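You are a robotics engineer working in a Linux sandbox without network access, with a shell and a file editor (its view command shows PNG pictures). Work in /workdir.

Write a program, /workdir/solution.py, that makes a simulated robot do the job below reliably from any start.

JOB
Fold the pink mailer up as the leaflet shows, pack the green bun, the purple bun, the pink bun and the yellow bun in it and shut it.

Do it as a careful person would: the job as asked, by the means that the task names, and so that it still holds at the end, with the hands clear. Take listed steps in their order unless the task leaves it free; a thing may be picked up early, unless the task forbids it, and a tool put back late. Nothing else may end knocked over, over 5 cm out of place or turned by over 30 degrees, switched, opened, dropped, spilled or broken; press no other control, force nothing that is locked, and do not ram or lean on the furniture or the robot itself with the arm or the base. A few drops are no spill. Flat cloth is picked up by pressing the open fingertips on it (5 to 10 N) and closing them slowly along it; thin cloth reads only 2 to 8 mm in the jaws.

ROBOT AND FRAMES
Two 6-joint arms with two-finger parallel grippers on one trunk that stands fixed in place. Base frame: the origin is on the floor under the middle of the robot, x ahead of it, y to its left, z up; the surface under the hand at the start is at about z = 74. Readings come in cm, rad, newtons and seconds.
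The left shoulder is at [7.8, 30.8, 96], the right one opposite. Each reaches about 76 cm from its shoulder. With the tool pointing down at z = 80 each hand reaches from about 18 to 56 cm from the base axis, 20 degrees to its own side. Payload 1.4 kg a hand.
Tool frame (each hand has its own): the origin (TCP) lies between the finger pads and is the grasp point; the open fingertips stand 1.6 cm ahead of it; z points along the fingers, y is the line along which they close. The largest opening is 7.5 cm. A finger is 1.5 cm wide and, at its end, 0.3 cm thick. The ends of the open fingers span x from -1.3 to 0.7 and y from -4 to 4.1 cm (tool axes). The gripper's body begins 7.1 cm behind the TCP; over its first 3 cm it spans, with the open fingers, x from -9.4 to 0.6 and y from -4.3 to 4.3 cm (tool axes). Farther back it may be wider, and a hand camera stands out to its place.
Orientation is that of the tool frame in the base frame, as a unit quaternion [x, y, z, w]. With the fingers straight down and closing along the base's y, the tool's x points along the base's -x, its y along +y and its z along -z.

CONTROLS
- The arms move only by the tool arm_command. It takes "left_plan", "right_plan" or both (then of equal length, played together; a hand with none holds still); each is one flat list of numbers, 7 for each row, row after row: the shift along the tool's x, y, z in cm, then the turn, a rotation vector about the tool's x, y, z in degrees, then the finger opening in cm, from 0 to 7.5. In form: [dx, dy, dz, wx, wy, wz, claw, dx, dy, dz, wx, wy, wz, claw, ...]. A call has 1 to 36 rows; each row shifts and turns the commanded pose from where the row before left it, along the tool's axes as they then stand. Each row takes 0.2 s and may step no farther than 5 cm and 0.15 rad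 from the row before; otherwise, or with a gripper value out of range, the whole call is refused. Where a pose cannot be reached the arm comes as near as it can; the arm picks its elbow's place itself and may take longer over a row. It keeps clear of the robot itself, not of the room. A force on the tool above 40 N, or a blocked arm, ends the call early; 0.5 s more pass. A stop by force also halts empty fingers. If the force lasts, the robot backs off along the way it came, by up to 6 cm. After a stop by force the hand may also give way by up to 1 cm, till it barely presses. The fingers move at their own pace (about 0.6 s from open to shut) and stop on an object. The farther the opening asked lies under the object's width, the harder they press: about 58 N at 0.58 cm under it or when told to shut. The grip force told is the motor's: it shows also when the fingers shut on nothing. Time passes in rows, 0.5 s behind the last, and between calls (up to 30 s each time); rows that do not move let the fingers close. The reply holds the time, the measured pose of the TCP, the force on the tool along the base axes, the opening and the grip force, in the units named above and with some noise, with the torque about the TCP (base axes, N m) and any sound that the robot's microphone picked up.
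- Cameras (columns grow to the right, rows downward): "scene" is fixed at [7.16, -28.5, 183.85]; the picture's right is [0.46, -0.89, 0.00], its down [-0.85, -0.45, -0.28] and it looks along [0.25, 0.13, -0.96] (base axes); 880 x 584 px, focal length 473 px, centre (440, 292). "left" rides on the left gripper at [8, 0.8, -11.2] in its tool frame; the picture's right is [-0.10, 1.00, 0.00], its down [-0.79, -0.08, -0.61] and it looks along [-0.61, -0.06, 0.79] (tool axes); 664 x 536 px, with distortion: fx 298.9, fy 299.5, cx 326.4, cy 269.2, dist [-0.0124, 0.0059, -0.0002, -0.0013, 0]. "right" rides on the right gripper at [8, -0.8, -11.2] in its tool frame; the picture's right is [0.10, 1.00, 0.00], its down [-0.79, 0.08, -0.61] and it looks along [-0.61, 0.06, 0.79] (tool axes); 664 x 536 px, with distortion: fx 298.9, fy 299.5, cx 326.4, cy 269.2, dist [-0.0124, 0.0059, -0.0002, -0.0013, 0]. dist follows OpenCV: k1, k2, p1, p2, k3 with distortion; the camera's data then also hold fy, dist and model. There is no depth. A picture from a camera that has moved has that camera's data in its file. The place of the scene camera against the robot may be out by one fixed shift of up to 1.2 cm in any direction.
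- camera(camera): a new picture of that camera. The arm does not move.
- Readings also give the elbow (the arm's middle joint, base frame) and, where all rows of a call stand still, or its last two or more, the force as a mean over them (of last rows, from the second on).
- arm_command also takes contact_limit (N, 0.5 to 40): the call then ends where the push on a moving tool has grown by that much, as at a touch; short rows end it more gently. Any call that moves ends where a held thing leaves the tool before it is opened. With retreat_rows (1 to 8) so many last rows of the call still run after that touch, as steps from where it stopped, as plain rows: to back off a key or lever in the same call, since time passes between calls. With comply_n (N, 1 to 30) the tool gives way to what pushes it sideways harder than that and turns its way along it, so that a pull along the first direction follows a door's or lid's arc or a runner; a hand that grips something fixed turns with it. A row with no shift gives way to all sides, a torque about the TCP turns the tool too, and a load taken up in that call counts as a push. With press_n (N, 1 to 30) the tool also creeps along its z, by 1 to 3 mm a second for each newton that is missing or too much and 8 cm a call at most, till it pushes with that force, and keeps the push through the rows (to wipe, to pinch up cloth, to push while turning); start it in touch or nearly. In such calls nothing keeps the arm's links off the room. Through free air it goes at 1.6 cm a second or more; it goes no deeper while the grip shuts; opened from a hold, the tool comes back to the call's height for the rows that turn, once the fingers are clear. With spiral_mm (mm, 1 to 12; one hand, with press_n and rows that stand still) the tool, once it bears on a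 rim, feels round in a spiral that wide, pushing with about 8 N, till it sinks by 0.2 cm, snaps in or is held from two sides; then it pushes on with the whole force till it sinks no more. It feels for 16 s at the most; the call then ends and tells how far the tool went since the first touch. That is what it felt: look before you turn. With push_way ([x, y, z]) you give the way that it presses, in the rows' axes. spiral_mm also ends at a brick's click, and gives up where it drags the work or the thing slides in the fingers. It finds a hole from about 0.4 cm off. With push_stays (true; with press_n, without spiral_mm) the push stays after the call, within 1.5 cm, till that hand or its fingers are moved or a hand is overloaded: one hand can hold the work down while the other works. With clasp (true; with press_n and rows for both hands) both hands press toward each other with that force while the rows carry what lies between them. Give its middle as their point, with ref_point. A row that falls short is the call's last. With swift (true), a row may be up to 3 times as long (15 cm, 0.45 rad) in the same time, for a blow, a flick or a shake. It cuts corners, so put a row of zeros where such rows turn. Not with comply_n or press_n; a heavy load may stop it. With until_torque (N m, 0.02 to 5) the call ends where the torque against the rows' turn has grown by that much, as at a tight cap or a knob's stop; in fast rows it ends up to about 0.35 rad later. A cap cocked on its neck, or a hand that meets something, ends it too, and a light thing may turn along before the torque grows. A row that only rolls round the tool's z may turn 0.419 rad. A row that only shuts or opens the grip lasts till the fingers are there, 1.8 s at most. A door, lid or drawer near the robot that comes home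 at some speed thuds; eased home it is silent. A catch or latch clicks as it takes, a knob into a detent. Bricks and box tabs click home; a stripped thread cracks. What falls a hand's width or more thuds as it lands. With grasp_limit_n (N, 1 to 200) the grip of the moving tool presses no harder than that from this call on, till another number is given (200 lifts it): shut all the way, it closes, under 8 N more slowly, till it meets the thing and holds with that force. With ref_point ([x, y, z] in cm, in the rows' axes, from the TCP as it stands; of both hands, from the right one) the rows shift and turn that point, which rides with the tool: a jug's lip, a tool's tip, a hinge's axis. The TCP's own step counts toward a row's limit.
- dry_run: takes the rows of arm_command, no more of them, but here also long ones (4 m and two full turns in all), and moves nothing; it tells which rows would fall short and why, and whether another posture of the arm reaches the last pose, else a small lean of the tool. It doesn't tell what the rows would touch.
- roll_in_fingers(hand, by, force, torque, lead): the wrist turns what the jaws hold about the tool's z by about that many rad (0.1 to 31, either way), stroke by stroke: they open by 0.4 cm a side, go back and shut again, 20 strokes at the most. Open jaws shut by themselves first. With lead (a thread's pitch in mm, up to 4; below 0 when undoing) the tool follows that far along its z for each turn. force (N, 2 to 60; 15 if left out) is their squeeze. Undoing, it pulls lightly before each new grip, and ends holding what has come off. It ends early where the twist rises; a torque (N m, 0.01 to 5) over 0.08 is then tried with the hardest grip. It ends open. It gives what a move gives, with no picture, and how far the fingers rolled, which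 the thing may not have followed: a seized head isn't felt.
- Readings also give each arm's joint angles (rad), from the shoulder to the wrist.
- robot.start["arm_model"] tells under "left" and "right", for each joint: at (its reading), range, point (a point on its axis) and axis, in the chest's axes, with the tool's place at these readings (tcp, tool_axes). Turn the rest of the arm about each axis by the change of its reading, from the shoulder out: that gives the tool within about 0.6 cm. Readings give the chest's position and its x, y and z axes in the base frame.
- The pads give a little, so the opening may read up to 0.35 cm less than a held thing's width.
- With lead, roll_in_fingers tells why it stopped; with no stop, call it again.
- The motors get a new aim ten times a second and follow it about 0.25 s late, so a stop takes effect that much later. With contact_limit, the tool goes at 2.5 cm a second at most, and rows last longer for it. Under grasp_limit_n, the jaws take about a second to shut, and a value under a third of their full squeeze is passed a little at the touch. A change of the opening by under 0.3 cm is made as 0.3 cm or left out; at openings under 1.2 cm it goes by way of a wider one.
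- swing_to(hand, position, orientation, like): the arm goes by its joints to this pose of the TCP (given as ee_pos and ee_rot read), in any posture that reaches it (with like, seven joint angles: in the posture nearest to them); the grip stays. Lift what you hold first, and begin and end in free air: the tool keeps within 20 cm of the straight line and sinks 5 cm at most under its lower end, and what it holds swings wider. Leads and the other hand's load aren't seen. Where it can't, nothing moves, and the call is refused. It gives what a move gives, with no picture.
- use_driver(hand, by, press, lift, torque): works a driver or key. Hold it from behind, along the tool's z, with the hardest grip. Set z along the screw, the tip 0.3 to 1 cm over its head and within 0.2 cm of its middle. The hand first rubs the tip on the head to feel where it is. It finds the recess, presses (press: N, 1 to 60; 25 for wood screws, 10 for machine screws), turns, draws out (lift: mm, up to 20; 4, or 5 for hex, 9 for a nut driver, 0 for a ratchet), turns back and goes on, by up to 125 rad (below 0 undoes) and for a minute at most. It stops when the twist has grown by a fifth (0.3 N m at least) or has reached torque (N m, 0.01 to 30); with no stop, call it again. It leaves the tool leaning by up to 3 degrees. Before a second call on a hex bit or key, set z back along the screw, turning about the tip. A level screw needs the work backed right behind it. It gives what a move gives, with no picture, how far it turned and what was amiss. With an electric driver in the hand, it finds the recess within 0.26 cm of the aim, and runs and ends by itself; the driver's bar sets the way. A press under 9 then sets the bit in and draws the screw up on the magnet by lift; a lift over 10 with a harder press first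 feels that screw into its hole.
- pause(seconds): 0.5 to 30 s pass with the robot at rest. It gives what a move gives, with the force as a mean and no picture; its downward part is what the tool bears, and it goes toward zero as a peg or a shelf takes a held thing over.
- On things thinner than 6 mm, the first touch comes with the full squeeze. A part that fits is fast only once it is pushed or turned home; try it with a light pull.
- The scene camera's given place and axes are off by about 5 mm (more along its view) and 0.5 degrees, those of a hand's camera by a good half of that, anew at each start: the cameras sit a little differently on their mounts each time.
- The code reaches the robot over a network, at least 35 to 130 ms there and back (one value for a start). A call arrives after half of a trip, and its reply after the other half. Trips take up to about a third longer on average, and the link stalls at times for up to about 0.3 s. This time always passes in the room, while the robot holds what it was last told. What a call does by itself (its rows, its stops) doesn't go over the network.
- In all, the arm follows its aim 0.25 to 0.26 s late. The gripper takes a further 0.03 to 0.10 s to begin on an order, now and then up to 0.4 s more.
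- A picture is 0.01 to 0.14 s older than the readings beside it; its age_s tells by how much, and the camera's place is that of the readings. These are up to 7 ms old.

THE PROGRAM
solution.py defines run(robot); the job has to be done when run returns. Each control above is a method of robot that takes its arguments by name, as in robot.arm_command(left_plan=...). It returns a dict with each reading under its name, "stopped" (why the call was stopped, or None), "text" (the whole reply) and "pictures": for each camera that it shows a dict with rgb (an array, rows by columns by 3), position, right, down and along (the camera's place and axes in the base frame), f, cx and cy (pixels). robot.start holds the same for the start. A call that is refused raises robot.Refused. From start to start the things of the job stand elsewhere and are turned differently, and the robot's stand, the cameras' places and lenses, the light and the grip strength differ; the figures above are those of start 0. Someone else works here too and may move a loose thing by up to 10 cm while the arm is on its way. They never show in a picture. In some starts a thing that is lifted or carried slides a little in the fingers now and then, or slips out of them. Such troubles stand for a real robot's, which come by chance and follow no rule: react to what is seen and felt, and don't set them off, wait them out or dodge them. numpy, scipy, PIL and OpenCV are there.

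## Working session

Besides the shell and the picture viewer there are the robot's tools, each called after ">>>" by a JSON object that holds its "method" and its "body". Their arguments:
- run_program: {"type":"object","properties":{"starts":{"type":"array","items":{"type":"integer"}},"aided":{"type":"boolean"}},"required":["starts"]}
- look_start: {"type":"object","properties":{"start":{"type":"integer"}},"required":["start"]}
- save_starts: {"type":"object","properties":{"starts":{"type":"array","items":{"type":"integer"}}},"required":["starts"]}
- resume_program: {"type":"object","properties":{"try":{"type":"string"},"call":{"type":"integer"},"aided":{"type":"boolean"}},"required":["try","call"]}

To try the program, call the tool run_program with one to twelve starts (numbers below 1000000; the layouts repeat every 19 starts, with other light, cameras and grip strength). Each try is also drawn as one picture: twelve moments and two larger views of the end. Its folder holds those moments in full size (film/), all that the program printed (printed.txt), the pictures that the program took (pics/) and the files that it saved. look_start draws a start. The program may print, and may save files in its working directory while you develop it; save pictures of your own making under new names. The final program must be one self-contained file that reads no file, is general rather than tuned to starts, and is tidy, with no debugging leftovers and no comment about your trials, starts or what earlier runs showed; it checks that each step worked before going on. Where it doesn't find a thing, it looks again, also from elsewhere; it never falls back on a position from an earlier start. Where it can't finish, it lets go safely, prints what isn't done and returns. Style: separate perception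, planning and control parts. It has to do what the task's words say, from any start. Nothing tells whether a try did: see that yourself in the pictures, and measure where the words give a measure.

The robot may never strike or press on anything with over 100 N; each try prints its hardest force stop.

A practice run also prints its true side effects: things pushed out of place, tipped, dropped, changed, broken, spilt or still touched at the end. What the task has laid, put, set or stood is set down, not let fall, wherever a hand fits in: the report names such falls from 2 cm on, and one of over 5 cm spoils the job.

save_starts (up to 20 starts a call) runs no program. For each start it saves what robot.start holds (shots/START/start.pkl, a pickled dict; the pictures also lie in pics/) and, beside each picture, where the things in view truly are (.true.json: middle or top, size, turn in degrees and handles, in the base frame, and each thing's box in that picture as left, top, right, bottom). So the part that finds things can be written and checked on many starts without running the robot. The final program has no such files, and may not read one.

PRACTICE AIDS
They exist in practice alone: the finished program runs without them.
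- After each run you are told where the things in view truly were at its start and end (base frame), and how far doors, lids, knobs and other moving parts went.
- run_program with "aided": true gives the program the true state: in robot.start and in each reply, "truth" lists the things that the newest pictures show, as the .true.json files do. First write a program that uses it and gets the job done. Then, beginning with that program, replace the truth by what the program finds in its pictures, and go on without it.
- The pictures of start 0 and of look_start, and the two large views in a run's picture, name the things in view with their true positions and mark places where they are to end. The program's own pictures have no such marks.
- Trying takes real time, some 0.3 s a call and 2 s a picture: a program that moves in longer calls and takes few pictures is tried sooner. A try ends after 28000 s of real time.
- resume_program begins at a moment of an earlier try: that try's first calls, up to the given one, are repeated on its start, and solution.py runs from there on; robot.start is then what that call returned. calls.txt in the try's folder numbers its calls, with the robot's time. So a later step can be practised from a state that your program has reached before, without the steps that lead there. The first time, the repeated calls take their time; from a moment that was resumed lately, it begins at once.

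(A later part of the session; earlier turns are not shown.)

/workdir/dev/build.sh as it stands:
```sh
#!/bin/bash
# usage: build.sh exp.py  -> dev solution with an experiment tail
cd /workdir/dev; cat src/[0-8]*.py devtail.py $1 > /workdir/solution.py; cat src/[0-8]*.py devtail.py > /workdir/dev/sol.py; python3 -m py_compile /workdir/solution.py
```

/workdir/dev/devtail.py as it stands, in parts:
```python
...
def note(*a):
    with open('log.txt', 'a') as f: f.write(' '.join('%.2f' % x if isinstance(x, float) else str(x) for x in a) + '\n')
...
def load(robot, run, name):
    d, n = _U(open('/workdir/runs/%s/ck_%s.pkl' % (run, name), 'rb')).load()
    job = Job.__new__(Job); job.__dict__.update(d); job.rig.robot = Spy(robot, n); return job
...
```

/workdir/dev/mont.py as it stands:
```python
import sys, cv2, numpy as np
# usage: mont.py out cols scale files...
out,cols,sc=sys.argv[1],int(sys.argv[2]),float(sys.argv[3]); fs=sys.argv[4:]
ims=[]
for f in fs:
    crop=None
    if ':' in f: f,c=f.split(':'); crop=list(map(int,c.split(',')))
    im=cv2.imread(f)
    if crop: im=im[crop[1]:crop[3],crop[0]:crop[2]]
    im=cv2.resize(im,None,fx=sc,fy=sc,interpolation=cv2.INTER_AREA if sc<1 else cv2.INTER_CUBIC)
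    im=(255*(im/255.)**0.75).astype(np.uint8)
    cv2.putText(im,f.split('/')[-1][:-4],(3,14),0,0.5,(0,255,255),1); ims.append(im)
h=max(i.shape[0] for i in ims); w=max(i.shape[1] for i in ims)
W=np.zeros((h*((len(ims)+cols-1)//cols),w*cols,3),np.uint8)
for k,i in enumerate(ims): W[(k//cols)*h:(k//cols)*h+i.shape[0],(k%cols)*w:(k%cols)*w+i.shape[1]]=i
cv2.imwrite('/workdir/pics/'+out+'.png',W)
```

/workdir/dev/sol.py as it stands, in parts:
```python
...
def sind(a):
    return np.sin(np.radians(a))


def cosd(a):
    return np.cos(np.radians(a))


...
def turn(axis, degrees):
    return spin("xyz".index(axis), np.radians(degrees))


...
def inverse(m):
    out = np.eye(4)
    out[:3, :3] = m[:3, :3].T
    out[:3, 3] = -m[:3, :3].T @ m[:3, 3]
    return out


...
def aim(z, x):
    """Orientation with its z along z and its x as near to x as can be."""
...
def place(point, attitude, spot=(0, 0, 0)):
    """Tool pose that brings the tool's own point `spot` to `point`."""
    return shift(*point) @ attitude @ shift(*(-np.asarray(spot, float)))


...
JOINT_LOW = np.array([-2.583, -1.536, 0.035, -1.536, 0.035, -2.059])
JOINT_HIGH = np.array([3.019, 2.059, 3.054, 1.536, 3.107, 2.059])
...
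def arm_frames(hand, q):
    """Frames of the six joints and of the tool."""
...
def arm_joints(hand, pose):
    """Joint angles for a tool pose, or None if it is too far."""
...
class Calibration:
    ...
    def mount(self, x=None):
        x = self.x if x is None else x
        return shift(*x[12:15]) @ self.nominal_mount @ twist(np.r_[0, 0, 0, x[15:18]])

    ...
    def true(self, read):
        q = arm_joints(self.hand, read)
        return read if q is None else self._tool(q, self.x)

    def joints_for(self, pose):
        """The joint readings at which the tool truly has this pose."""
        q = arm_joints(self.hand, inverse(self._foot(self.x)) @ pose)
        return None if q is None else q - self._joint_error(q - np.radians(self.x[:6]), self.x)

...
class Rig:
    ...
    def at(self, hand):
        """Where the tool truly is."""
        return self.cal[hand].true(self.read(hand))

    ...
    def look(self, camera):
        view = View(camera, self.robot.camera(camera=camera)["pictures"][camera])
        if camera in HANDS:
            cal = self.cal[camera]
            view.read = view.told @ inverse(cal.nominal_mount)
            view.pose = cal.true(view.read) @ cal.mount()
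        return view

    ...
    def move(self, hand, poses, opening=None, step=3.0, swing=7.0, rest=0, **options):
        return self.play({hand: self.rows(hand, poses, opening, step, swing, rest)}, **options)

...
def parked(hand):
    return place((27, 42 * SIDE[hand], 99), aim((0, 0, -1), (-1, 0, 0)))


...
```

```bash
cd /workdir/dev; cat > e8.py <<'E'
def margin(job,h,p):
    q=job.rig.cal[h].joints_for(p)
    return -99 if q is None else np.degrees(np.minimum(q-JOINT_LOW,JOINT_HIGH-q).min())
def cam_at(job,h,eye,target):
    c=[place(eye,aim(np.subtract(target,eye),(0.01,0.02,1))@turn('z',r))@inverse(job.rig.cal[h].mount()) for r in range(0,360,15)]
    p=max(c,key=lambda p:min(25,margin(job,h,p))+0.3*p[2,3]); note('margin',margin(job,h,p)); return p
def jmove(job,h,p,w=None):
    rig=job.rig; cal=rig.cal[h]; q0=arm_joints(h,rig.aim[h]); q1=cal.joints_for(p)
    rig.move(h,[cal.true(arm_frames(h,q0+(q1-q0)*s)[-1]) for s in np.linspace(0,1,12)[1:]],w,rest=1)
def run(robot):
    job = load(robot, '012_start13', 'cal'); rig = job.rig; out=[]
    rig.move('right',parked('right'))
    for roll,w in ((0,7.5),(90,7.5),(90,0),(-90,7.5)):
        jmove(job,'left',place((38,14,90),aim((0,0,-1),(-cosd(roll),sind(roll),0))),w)
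        if not out: jmove(job,'right',cam_at(job,'right',(40,-22,106),(40,14,103)))
        v=rig.look('right'); out.append((v.rgb,v.pose,v.lens,v.dist,rig.at('left'),arm_joints('left',rig.at('left')),w))
    jmove(job,'left',parked('left'))
    for eye,t in (((40,-12,100),(10,5,84)),((42,-10,88),(12,0,84))):
        jmove(job,'right',cam_at(job,'right',eye,t))
        v=rig.look('right'); out.append((v.rgb,v.pose,v.lens,v.dist,rig.at('left'),arm_joints('left',rig.at('left')),w))
    pickle.dump(out,open('photos.pkl','wb'))
E
./build.sh e8.py
```

```text
(no output)
```

>>> {"method": "resume_program", "body": {"try": "012_start13", "call": 23}}

```text
start 13: the program ran to its end; ended at 69 s after 16 calls; force stops 0; side effects: none; picture: runs/024_start13/film.png
truly, at the start (base frame, cm): pink mailer middle [31.5, 1.4, 74.1], turned -74.0 degrees; green bun middle [34.7, 26.3, 76.0], turned -165.0 degrees; pink mailer inside top [31.9, 1.5, 74.3], turned -74.0 degrees; purple bun middle [43.8, 34.7, 76.0], turned -28.0 degrees; pink bun middle [61.8, -26.4, 76.0], turned -8.0 degrees; yellow bun middle [49.9, -32.2, 76.0], turned -12.0 degrees; pink mailer right outer wall middle [35.9, -14.0, 74.1], turned to -0.0 degrees (shut 90.0, open 0.0); pink mailer right front ear middle [27.7, -15.1, 74.1], turned to -0.0 degrees (shut 90.0, open 0.0); pink mailer right wall top middle [36.9, -17.4, 74.1], turned to -0.0 degrees (shut 90.0, open 0.0); pink mailer right back ear middle [43.4, -10.6, 74.1], turned to 0.0 degrees (shut 90.0, open 0.0); pink mailer right inner wall middle [37.8, -20.6, 74.1], turned to -0.0 degrees (shut 90.0, open 0.0); pink mailer front wall middle [23.6, -0.9, 74.1], turned to 0.0 degrees (shut 90.0, open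 0.0); pink mailer left outer wall middle [27.1, 16.7, 74.1], turned to -0.0 degrees (shut 90.0, open 0.0); pink mailer left back ear middle [35.3, 17.8, 74.1], turned to 0.0 degrees (shut 90.0, open 0.0); pink mailer left wall top middle [26.2, 20.1, 74.1], turned to -0.0 degrees (shut 90.0, open 0.0); pink mailer back wall middle [39.5, 3.6, 74.1], turned to -0.0 degrees (shut 90.0, open 0.0)
truly, at the end (base frame, cm): pink mailer middle [31.5, 1.4, 74.1], turned -74.0 degrees; green bun middle [34.7, 26.3, 76.0], turned -165.0 degrees; pink mailer inside top [31.9, 1.5, 74.3], turned -74.0 degrees; purple bun middle [43.8, 34.7, 76.0], turned -28.0 degrees; pink bun middle [61.8, -26.4, 76.0], turned -8.0 degrees; yellow bun middle [49.9, -32.2, 76.0], turned -12.0 degrees; pink mailer front wall middle [23.6, -0.9, 74.1], turned to 0.0 degrees (shut 90.0, open 0.0); pink mailer right front ear middle [27.7, -15.1, 74.1], turned to -0.0 degrees (shut 90.0, open 0.0); pink mailer right outer wall middle [35.9, -14.0, 74.1], turned to -0.0 degrees (shut 90.0, open 0.0); pink mailer right wall top middle [36.9, -17.4, 74.1], turned to -0.0 degrees (shut 90.0, open 0.0); pink mailer back wall middle [39.5, 3.6, 74.1], turned to -0.0 degrees (shut 90.0, open 0.0); pink mailer right inner wall middle [37.8, -20.6, 74.1], turned to -0.0 degrees (shut 90.0, open 0.0); pink mailer left front ear middle [19.6, 13.3, 74.1], turned to -0.0 degrees (shut 90.0, open 0.0); pink mailer lid middle [47.4, 5.9, 74.1], turned to -0.0 degrees (shut 90.0, open 0.0); pink mailer right lid wing middle [51.2, -7.6, 74.1], turned to 0.0 degrees (shut 90.0, open 0.0); pink mailer left outer wall middle [27.1, 16.7, 74.1], turned to -0.0 degrees (shut 90.0, open 0.0)
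truly, parts that move: pink mailer right outer wall turns from 90 (shut) to 0 (open) degrees: -0 at the start, -0 to -0 on the way, -0 at the end; pink mailer right front ear turns from 90 (shut) to 0 (open) degrees: -0 at the start, -0 to -0 on the way, -0 at the end; pink mailer right wall top turns from 90 (shut) to 0 (open) degrees: -0 at the start, -0 to -0 on the way, -0 at the end; pink mailer right back ear turns from 90 (shut) to 0 (open) degrees: 0 at the start, 0 to 0 on the way, 0 at the end; pink mailer right inner wall turns from 90 (shut) to 0 (open) degrees: -0 at the start, -0 to -0 on the way, -0 at the end; pink mailer front wall turns from 90 (shut) to 0 (open) degrees: 0 at the start, 0 to 0 on the way, 0 at the end; pink mailer left outer wall turns from 90 (shut) to 0 (open) degrees: -0 at the start, -0 to -0 on the way, -0 at the end; pink mailer left back ear turns from 90 (shut) to 0 (open) degrees: 0 at the start, 0 to 0 on the way, 0 at the end
```

```bash
cd /workdir; d=$(ls -d runs/* | tail -1); echo $d; cat $d/log.txt; python3 dev/mont.py m 3 0.8 $d/pics/0[3-9]*_right.png; ls $d/pics | grep png
```

```text
runs/024_start13
margin 29.87
margin 10.03
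margin -0.09
028_right.png
034_right.png
037_right.png
039_right.png
042_right.png
047_right.png
051_right.png
```

```bash
cd /workdir; ls dev dev/src; wc -l dev/src/*; cat dev/build.sh; cat dev/src/00_geometry.py dev/src/10_arm.py dev/src/20_mailer.py
```

```text
dev:
__pycache__
build.sh
cal1.py
cal2.py
cal3.py
cal4.py
devtail.py
e1.py
e2.py
e3.py
e4.py
e5.py
e6.py
e7.py
e8.py
fit2_011_start10.pkl
fit2_011_start13.pkl
fit_011_start10.pkl
fit_011_start13.pkl
flat.py
kin.py
mont.py
sol.py
src
util.py
xlib.py

dev/src:
00_geometry.py
10_arm.py
20_mailer.py
30_vision.py
40_control.py
60_job.py
  102 dev/src/00_geometry.py
  116 dev/src/10_arm.py
   76 dev/src/20_mailer.py
  165 dev/src/30_vision.py
   90 dev/src/40_control.py
   55 dev/src/60_job.py
  604 total
#!/bin/bash
# usage: build.sh exp.py  -> dev solution with an experiment tail
cd /workdir/dev; cat src/[0-8]*.py devtail.py $1 > /workdir/solution.py; cat src/[0-8]*.py devtail.py > /workdir/dev/sol.py; python3 -m py_compile /workdir/solution.py
"""Fold a roll-end mailer, pack four buns in it and shut it (cm, degrees unless said)."""
import cv2
import numpy as np
from scipy.ndimage import map_coordinates
from scipy.optimize import least_squares
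from scipy.spatial.transform import Rotation

HANDS = ("left", "right")
SIDE = {"left": 1, "right": -1}
OTHER = {"left": "right", "right": "left"}
TABLE = 74.0


class Unfinished(Exception):
    """A step could not be brought about."""


# ======================================================================== geometry

def sind(a):
    return np.sin(np.radians(a))


def cosd(a):
    return np.cos(np.radians(a))


def unit(v):
    v = np.asarray(v, float)
    return v / np.linalg.norm(v)


def shift(x, y, z):
    m = np.eye(4)
    m[:3, 3] = x, y, z
    return m


def spin(axis, rad):
    """Turn about the x (0), y (1) or z (2) axis."""
    m = np.eye(4)
    j, k = (axis + 1) % 3, (axis + 2) % 3
    m[j, j] = m[k, k] = np.cos(rad)
    m[k, j] = np.sin(rad)
    m[j, k] = -m[k, j]
    return m


def turn(axis, degrees):
    return spin("xyz".index(axis), np.radians(degrees))


def twist(x):
    """Pose from a shift and a rotation vector in degrees."""
    m = shift(*x[:3])
    m[:3, :3] = cv2.Rodrigues(np.radians(np.asarray(x[3:6], float)))[0]
    return m


def untwist(m):
    return np.r_[m[:3, 3], Rotation.from_matrix(m[:3, :3]).as_rotvec(degrees=True)]


def inverse(m):
    out = np.eye(4)
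    out[:3, :3] = m[:3, :3].T
    out[:3, 3] = -m[:3, :3].T @ m[:3, 3]
    return out


def apply(m, points):
    return np.asarray(points, float) @ m[:3, :3].T + m[:3, 3]


def aim(z, x):
    """Orientation with its z along z and its x as near to x as can be."""
    z = unit(z)
    x = unit(np.asarray(x, float) - z * np.dot(x, z))
    m = np.eye(4)
    m[:3, :3] = np.stack([x, np.cross(z, x), z], 1)
    return m


def place(point, attitude, spot=(0, 0, 0)):
    """Tool pose that brings the tool's own point `spot` to `point`."""
    return shift(*point) @ attitude @ shift(*(-np.asarray(spot, float)))


def blend(a, b, s):
    m = a @ twist(np.r_[0, 0, 0, untwist(inverse(a) @ b)[3:] * s])
    m[:3, 3] = a[:3, 3] * (1 - s) + b[:3, 3] * s
    return m


def on_table(x, y, yaw):
    return shift(x, y, TABLE) @ turn("z", yaw)


def yaw_of(m):
    return np.degrees(np.arctan2(m[1, 0], m[0, 0]))


# ======================================================================== model of the arm

JOINT_LOW = np.array([-2.583, -1.536, 0.035, -1.536, 0.035, -2.059])
JOINT_HIGH = np.array([3.019, 2.059, 3.054, 1.536, 3.107, 2.059])
WRIST_TO_TCP = (4.4, 0.0, 16.63)
TIP = 1.6


def arm_foot(hand):
    return shift(6, 30 * SIDE[hand], 96)


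def arm_frames(hand, q):
    """Frames of the six joints and of the tool."""
    s = SIDE[hand]
    frames = [arm_foot(hand) @ spin(2, -s * q[0])]
    for offset, axis, angle in (((2, 0, 0), 1, q[1]), ((0, 0, 26.4), 1, q[2]), ((-6, 0, 24.5), 1, q[3]),
                                ((0, 0, 7.4), 0, s * (np.pi / 2 - q[4])), ((0, 0, 0), 2, -s * q[5])):
        frames.append(frames[-1] @ shift(*offset) @ spin(axis, angle))
    return frames + [frames[-1] @ shift(*WRIST_TO_TCP)]


def arm_joints(hand, pose):
    """Joint angles for a tool pose, or None if it is too far."""
    s = SIDE[hand]
    wrist = pose[:3, 3] - pose[:3, :3] @ WRIST_TO_TCP - arm_foot(hand)[:3, 3]
    heading = np.arctan2(wrist[1], wrist[0])
    local = spin(2, -heading)[:3, :3] @ pose[:3, :3]
    pitch = np.arctan2(local[0, 2], local[2, 2]) % (2 * np.pi)
    swing = -np.arcsin(np.clip(local[1, 2], -1, 1))
    rest = (spin(1, pitch) @ spin(0, swing))[:3, :3].T @ local
    out = np.hypot(wrist[0], wrist[1]) - 2 - 7.4 * np.sin(pitch)
    up = wrist[2] - 7.4 * np.cos(pitch)
    upper, fore, crank = 26.4, np.hypot(6, 24.5), np.arctan2(6, 24.5)
    cosine = (out * out + up * up - upper ** 2 - fore ** 2) / (2 * upper * fore)
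    if abs(cosine) > 1:
        return None
    bend = np.arccos(cosine)
    lift = np.arctan2(out, up) - np.arctan2(fore * np.sin(bend), upper + fore * np.cos(bend))
    return np.array([-s * heading, lift, bend + crank, pitch - lift - bend - crank,
                     np.pi / 2 - s * swing, -s * np.arctan2(rest[1, 0], rest[0, 0])])


def wrist_load(hand, q):
    """Torque (N m) of the hand's weight on the two tilting joints of the wrist."""
    f = arm_frames(hand, q)
    centre = apply(f[5], (0, 0, 6))
    return np.array([np.cross(centre - f[i][:3, 3], (0, 0, -0.11)) @ axis
                     for i, axis in ((3, f[3][:3, 1]), (4, -SIDE[hand] * f[4][:3, 0]))])


class Calibration:
    """Relates the pose that an arm reads to the pose that its tool and camera truly have.

    Unknowns: six joint offsets, the arm's foot (6), the camera's mount (6), the wrist's sag (2).
    """
    MEAN = np.r_[np.zeros(18), 0.5, 0.5]
    SPREAD = np.r_[0.3, 0.6, 0.6, 4, 3, 3, 2, 1, 1, 0.3, 0.7, 0.3, 0.35, 0.35, 0.35, 0.25, 0.25, 0.25, 0.2, 0.2]

    def __init__(self, hand, mount):
        self.hand = hand
        self.nominal_mount = mount
        self.x = self.MEAN.copy()
        self.views = []
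        self.fingertips = None

    def _joint_error(self, q, x):
        error = x[:6].copy()
        error[3:5] += x[18:20] * wrist_load(self.hand, q)
        return np.radians(error)

    def _foot(self, x):
        foot = arm_foot(self.hand)
        return foot @ twist(x[6:12]) @ inverse(foot)

    def mount(self, x=None):
        x = self.x if x is None else x
        return shift(*x[12:15]) @ self.nominal_mount @ twist(np.r_[0, 0, 0, x[15:18]])

    def _tool(self, q, x):
        return self._foot(x) @ arm_frames(self.hand, q + self._joint_error(q, x))[-1]

    def true(self, read):
        q = arm_joints(self.hand, read)
        return read if q is None else self._tool(q, self.x)

    def joints_for(self, pose):
        """The joint readings at which the tool truly has this pose."""
        q = arm_joints(self.hand, inverse(self._foot(self.x)) @ pose)
        return None if q is None else q - self._joint_error(q - np.radians(self.x[:6]), self.x)

    def read_for(self, pose):
        q = self.joints_for(pose)
        return pose if q is None else arm_frames(self.hand, q)[-1]

    def add(self, read, camera, covariance):
        """Take in a camera pose found in a picture, with its covariance in the camera's axes."""
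        floor = np.diag([0.04, 0.04, 0.04, 0.08, 0.08, 0.08]) ** 2
        weight = np.linalg.cholesky(np.linalg.inv(covariance + floor)).T
        self.views.append((arm_joints(self.hand, read), inverse(camera), weight))
        self.solve()

    def solve(self):
        def residual(x):
            mount = self.mount(x)
            parts = [w @ untwist(found @ self._tool(q, x) @ mount) for q, found, w in self.views]
            if self.fingertips is not None:
                tips, seen = self.fingertips
                local = apply(inverse(mount), tips)
                parts.append((local[:, :2] / local[:, 2:] - seen).ravel() / 0.003)
            return np.concatenate(parts + [(x - self.MEAN) / self.SPREAD])

        self.x = least_squares(residual, self.x, loss="soft_l1", f_scale=2.0, x_scale=self.SPREAD,
                               ftol=1e-4, max_nfev=20).x


# ======================================================================== model of the mailer
# The mailer's frame: origin on the table under the base's middle, x toward the lid, y to the left.

CARD = 0.3
HALF_DEPTH = 5.15
HALF_LENGTH = 12.84
WALL = 6.28
HALF_OUTLINE = np.array([
    (27.05, 0), (27.05, 9.23), (26.86, 10.0), (26.42, 10.63), (25.76, 11.06), (25.01, 11.25), (21.41, 11.25),
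    (21.41, 11.75), (20.74, 11.76), (18.85, 17.1), (15.9, 17.1), (14.19, 15.87), (12.77, 14.44), (11.97, 13.07),
    (11.69, 11.8), (11.44, 11.8), (11.44, 12.55), (11.23, 12.55), (11.08, 14.77), (9.64, 17.25), (5.88, 17.25),
    (5.48, 16.87), (5.47, 12.55), (5.28, 12.55), (5.3, 19.19), (4.88, 19.19), (4.88, 19.82), (4.58, 25.94),
    (1.06, 25.94), (0.85, 26.2), (-0.85, 26.2), (-1.06, 25.94), (-4.58, 25.94), (-4.88, 19.82), (-4.88, 19.19),
    (-5.3, 19.19), (-5.28, 12.55), (-5.47, 12.55), (-5.48, 16.87), (-5.88, 17.25), (-9.64, 17.25),
    (-11.08, 14.77), (-11.23, 12.55), (-11.42, 12.55), (-11.42, 1.09), (-10.95, 0.99), (-10.65, 0.76),
    (-10.43, 0.45), (-10.33, 0)])
OUTLINE = np.vstack([HALF_OUTLINE, HALF_OUTLINE[-2:0:-1] * (1, -1)])
SLOTS = [np.array([(-1.08, 11.98), (1.08, 11.98), (1.08, 12.42), (-1.08, 12.42)]) * (1, s) for s in (1, -1)]


class FlatBlank:
    """Signed distance (below 0 inside) to the outline of the flat blank."""
    DOTS, ORIGIN = 20, np.array([30.0, 40.0])

    def __init__(self):
        solid = np.zeros((80 * self.DOTS, 80 * self.DOTS), np.uint8)
        for polygon, value in [(OUTLINE, 1)] + [(slot, 0) for slot in SLOTS]:
            corners = np.round((polygon + self.ORIGIN)[:, ::-1] * self.DOTS * 16).astype(np.int32)
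            cv2.fillPoly(solid, [corners], value, shift=4)
        inside, outside = (cv2.distanceTransform(m, cv2.DIST_L2, cv2.DIST_MASK_PRECISE) for m in (solid, 1 - solid))
        self.field = np.where(solid, 1 - inside, outside) / self.DOTS

    def distance(self, points):
        cells = (np.asarray(points)[..., :2] + self.ORIGIN) * self.DOTS
        return map_coordinates(self.field, [cells[..., 0], cells[..., 1]], order=1, mode="nearest")


BLANK = FlatBlank()



def _hinges():
    """Each panel's parent, the way in which it lies out when flat, and how far out its crease is."""
    table = {"front": ("base", (-1, 0), HALF_DEPTH), "back": ("base", (1, 0), HALF_DEPTH),
             "lid": ("back", (1, 0), 11.43), "tuck": ("lid", (1, 0), 21.41)}
    for side, s in SIDE.items():
        table.update({side + " front ear": ("front", (0, s), 12.5), side + " back ear": ("back", (0, s), 12.5),
                      side + " wing": ("lid", (0, s), 11.7), side + " outer": ("base", (0, s), HALF_LENGTH),
                      side + " top": (side + " outer", (0, s), 19.14), side + " inner": (side + " top", (0, s), 19.8)})
    return table


HINGES = _hinges()


def crease(name, angle):
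    """How a panel is moved against its parent when it is folded by this angle."""
    _, (x, y), far = HINGES[name]
    centre = np.array([x * far, y * far, CARD / 2])
    return shift(*centre) @ twist((0, 0, 0, y * angle, -x * angle, 0)) @ shift(*-centre)


class Mailer:
    """Where the mailer stands and how far each crease is folded."""

    def __init__(self, pose, angles=None):
        self.pose = pose
        self.angles = dict(dict.fromkeys(HINGES, 0.0), **(angles or {}))

    def folded(self, changes):
        return Mailer(self.pose, dict(self.angles, **changes))

    def frame(self, name):
        """Takes a panel's points from the flat blank to the base frame."""
        return self.pose if name == "base" else self.frame(HINGES[name][0]) @ crease(name, self.angles[name])
```

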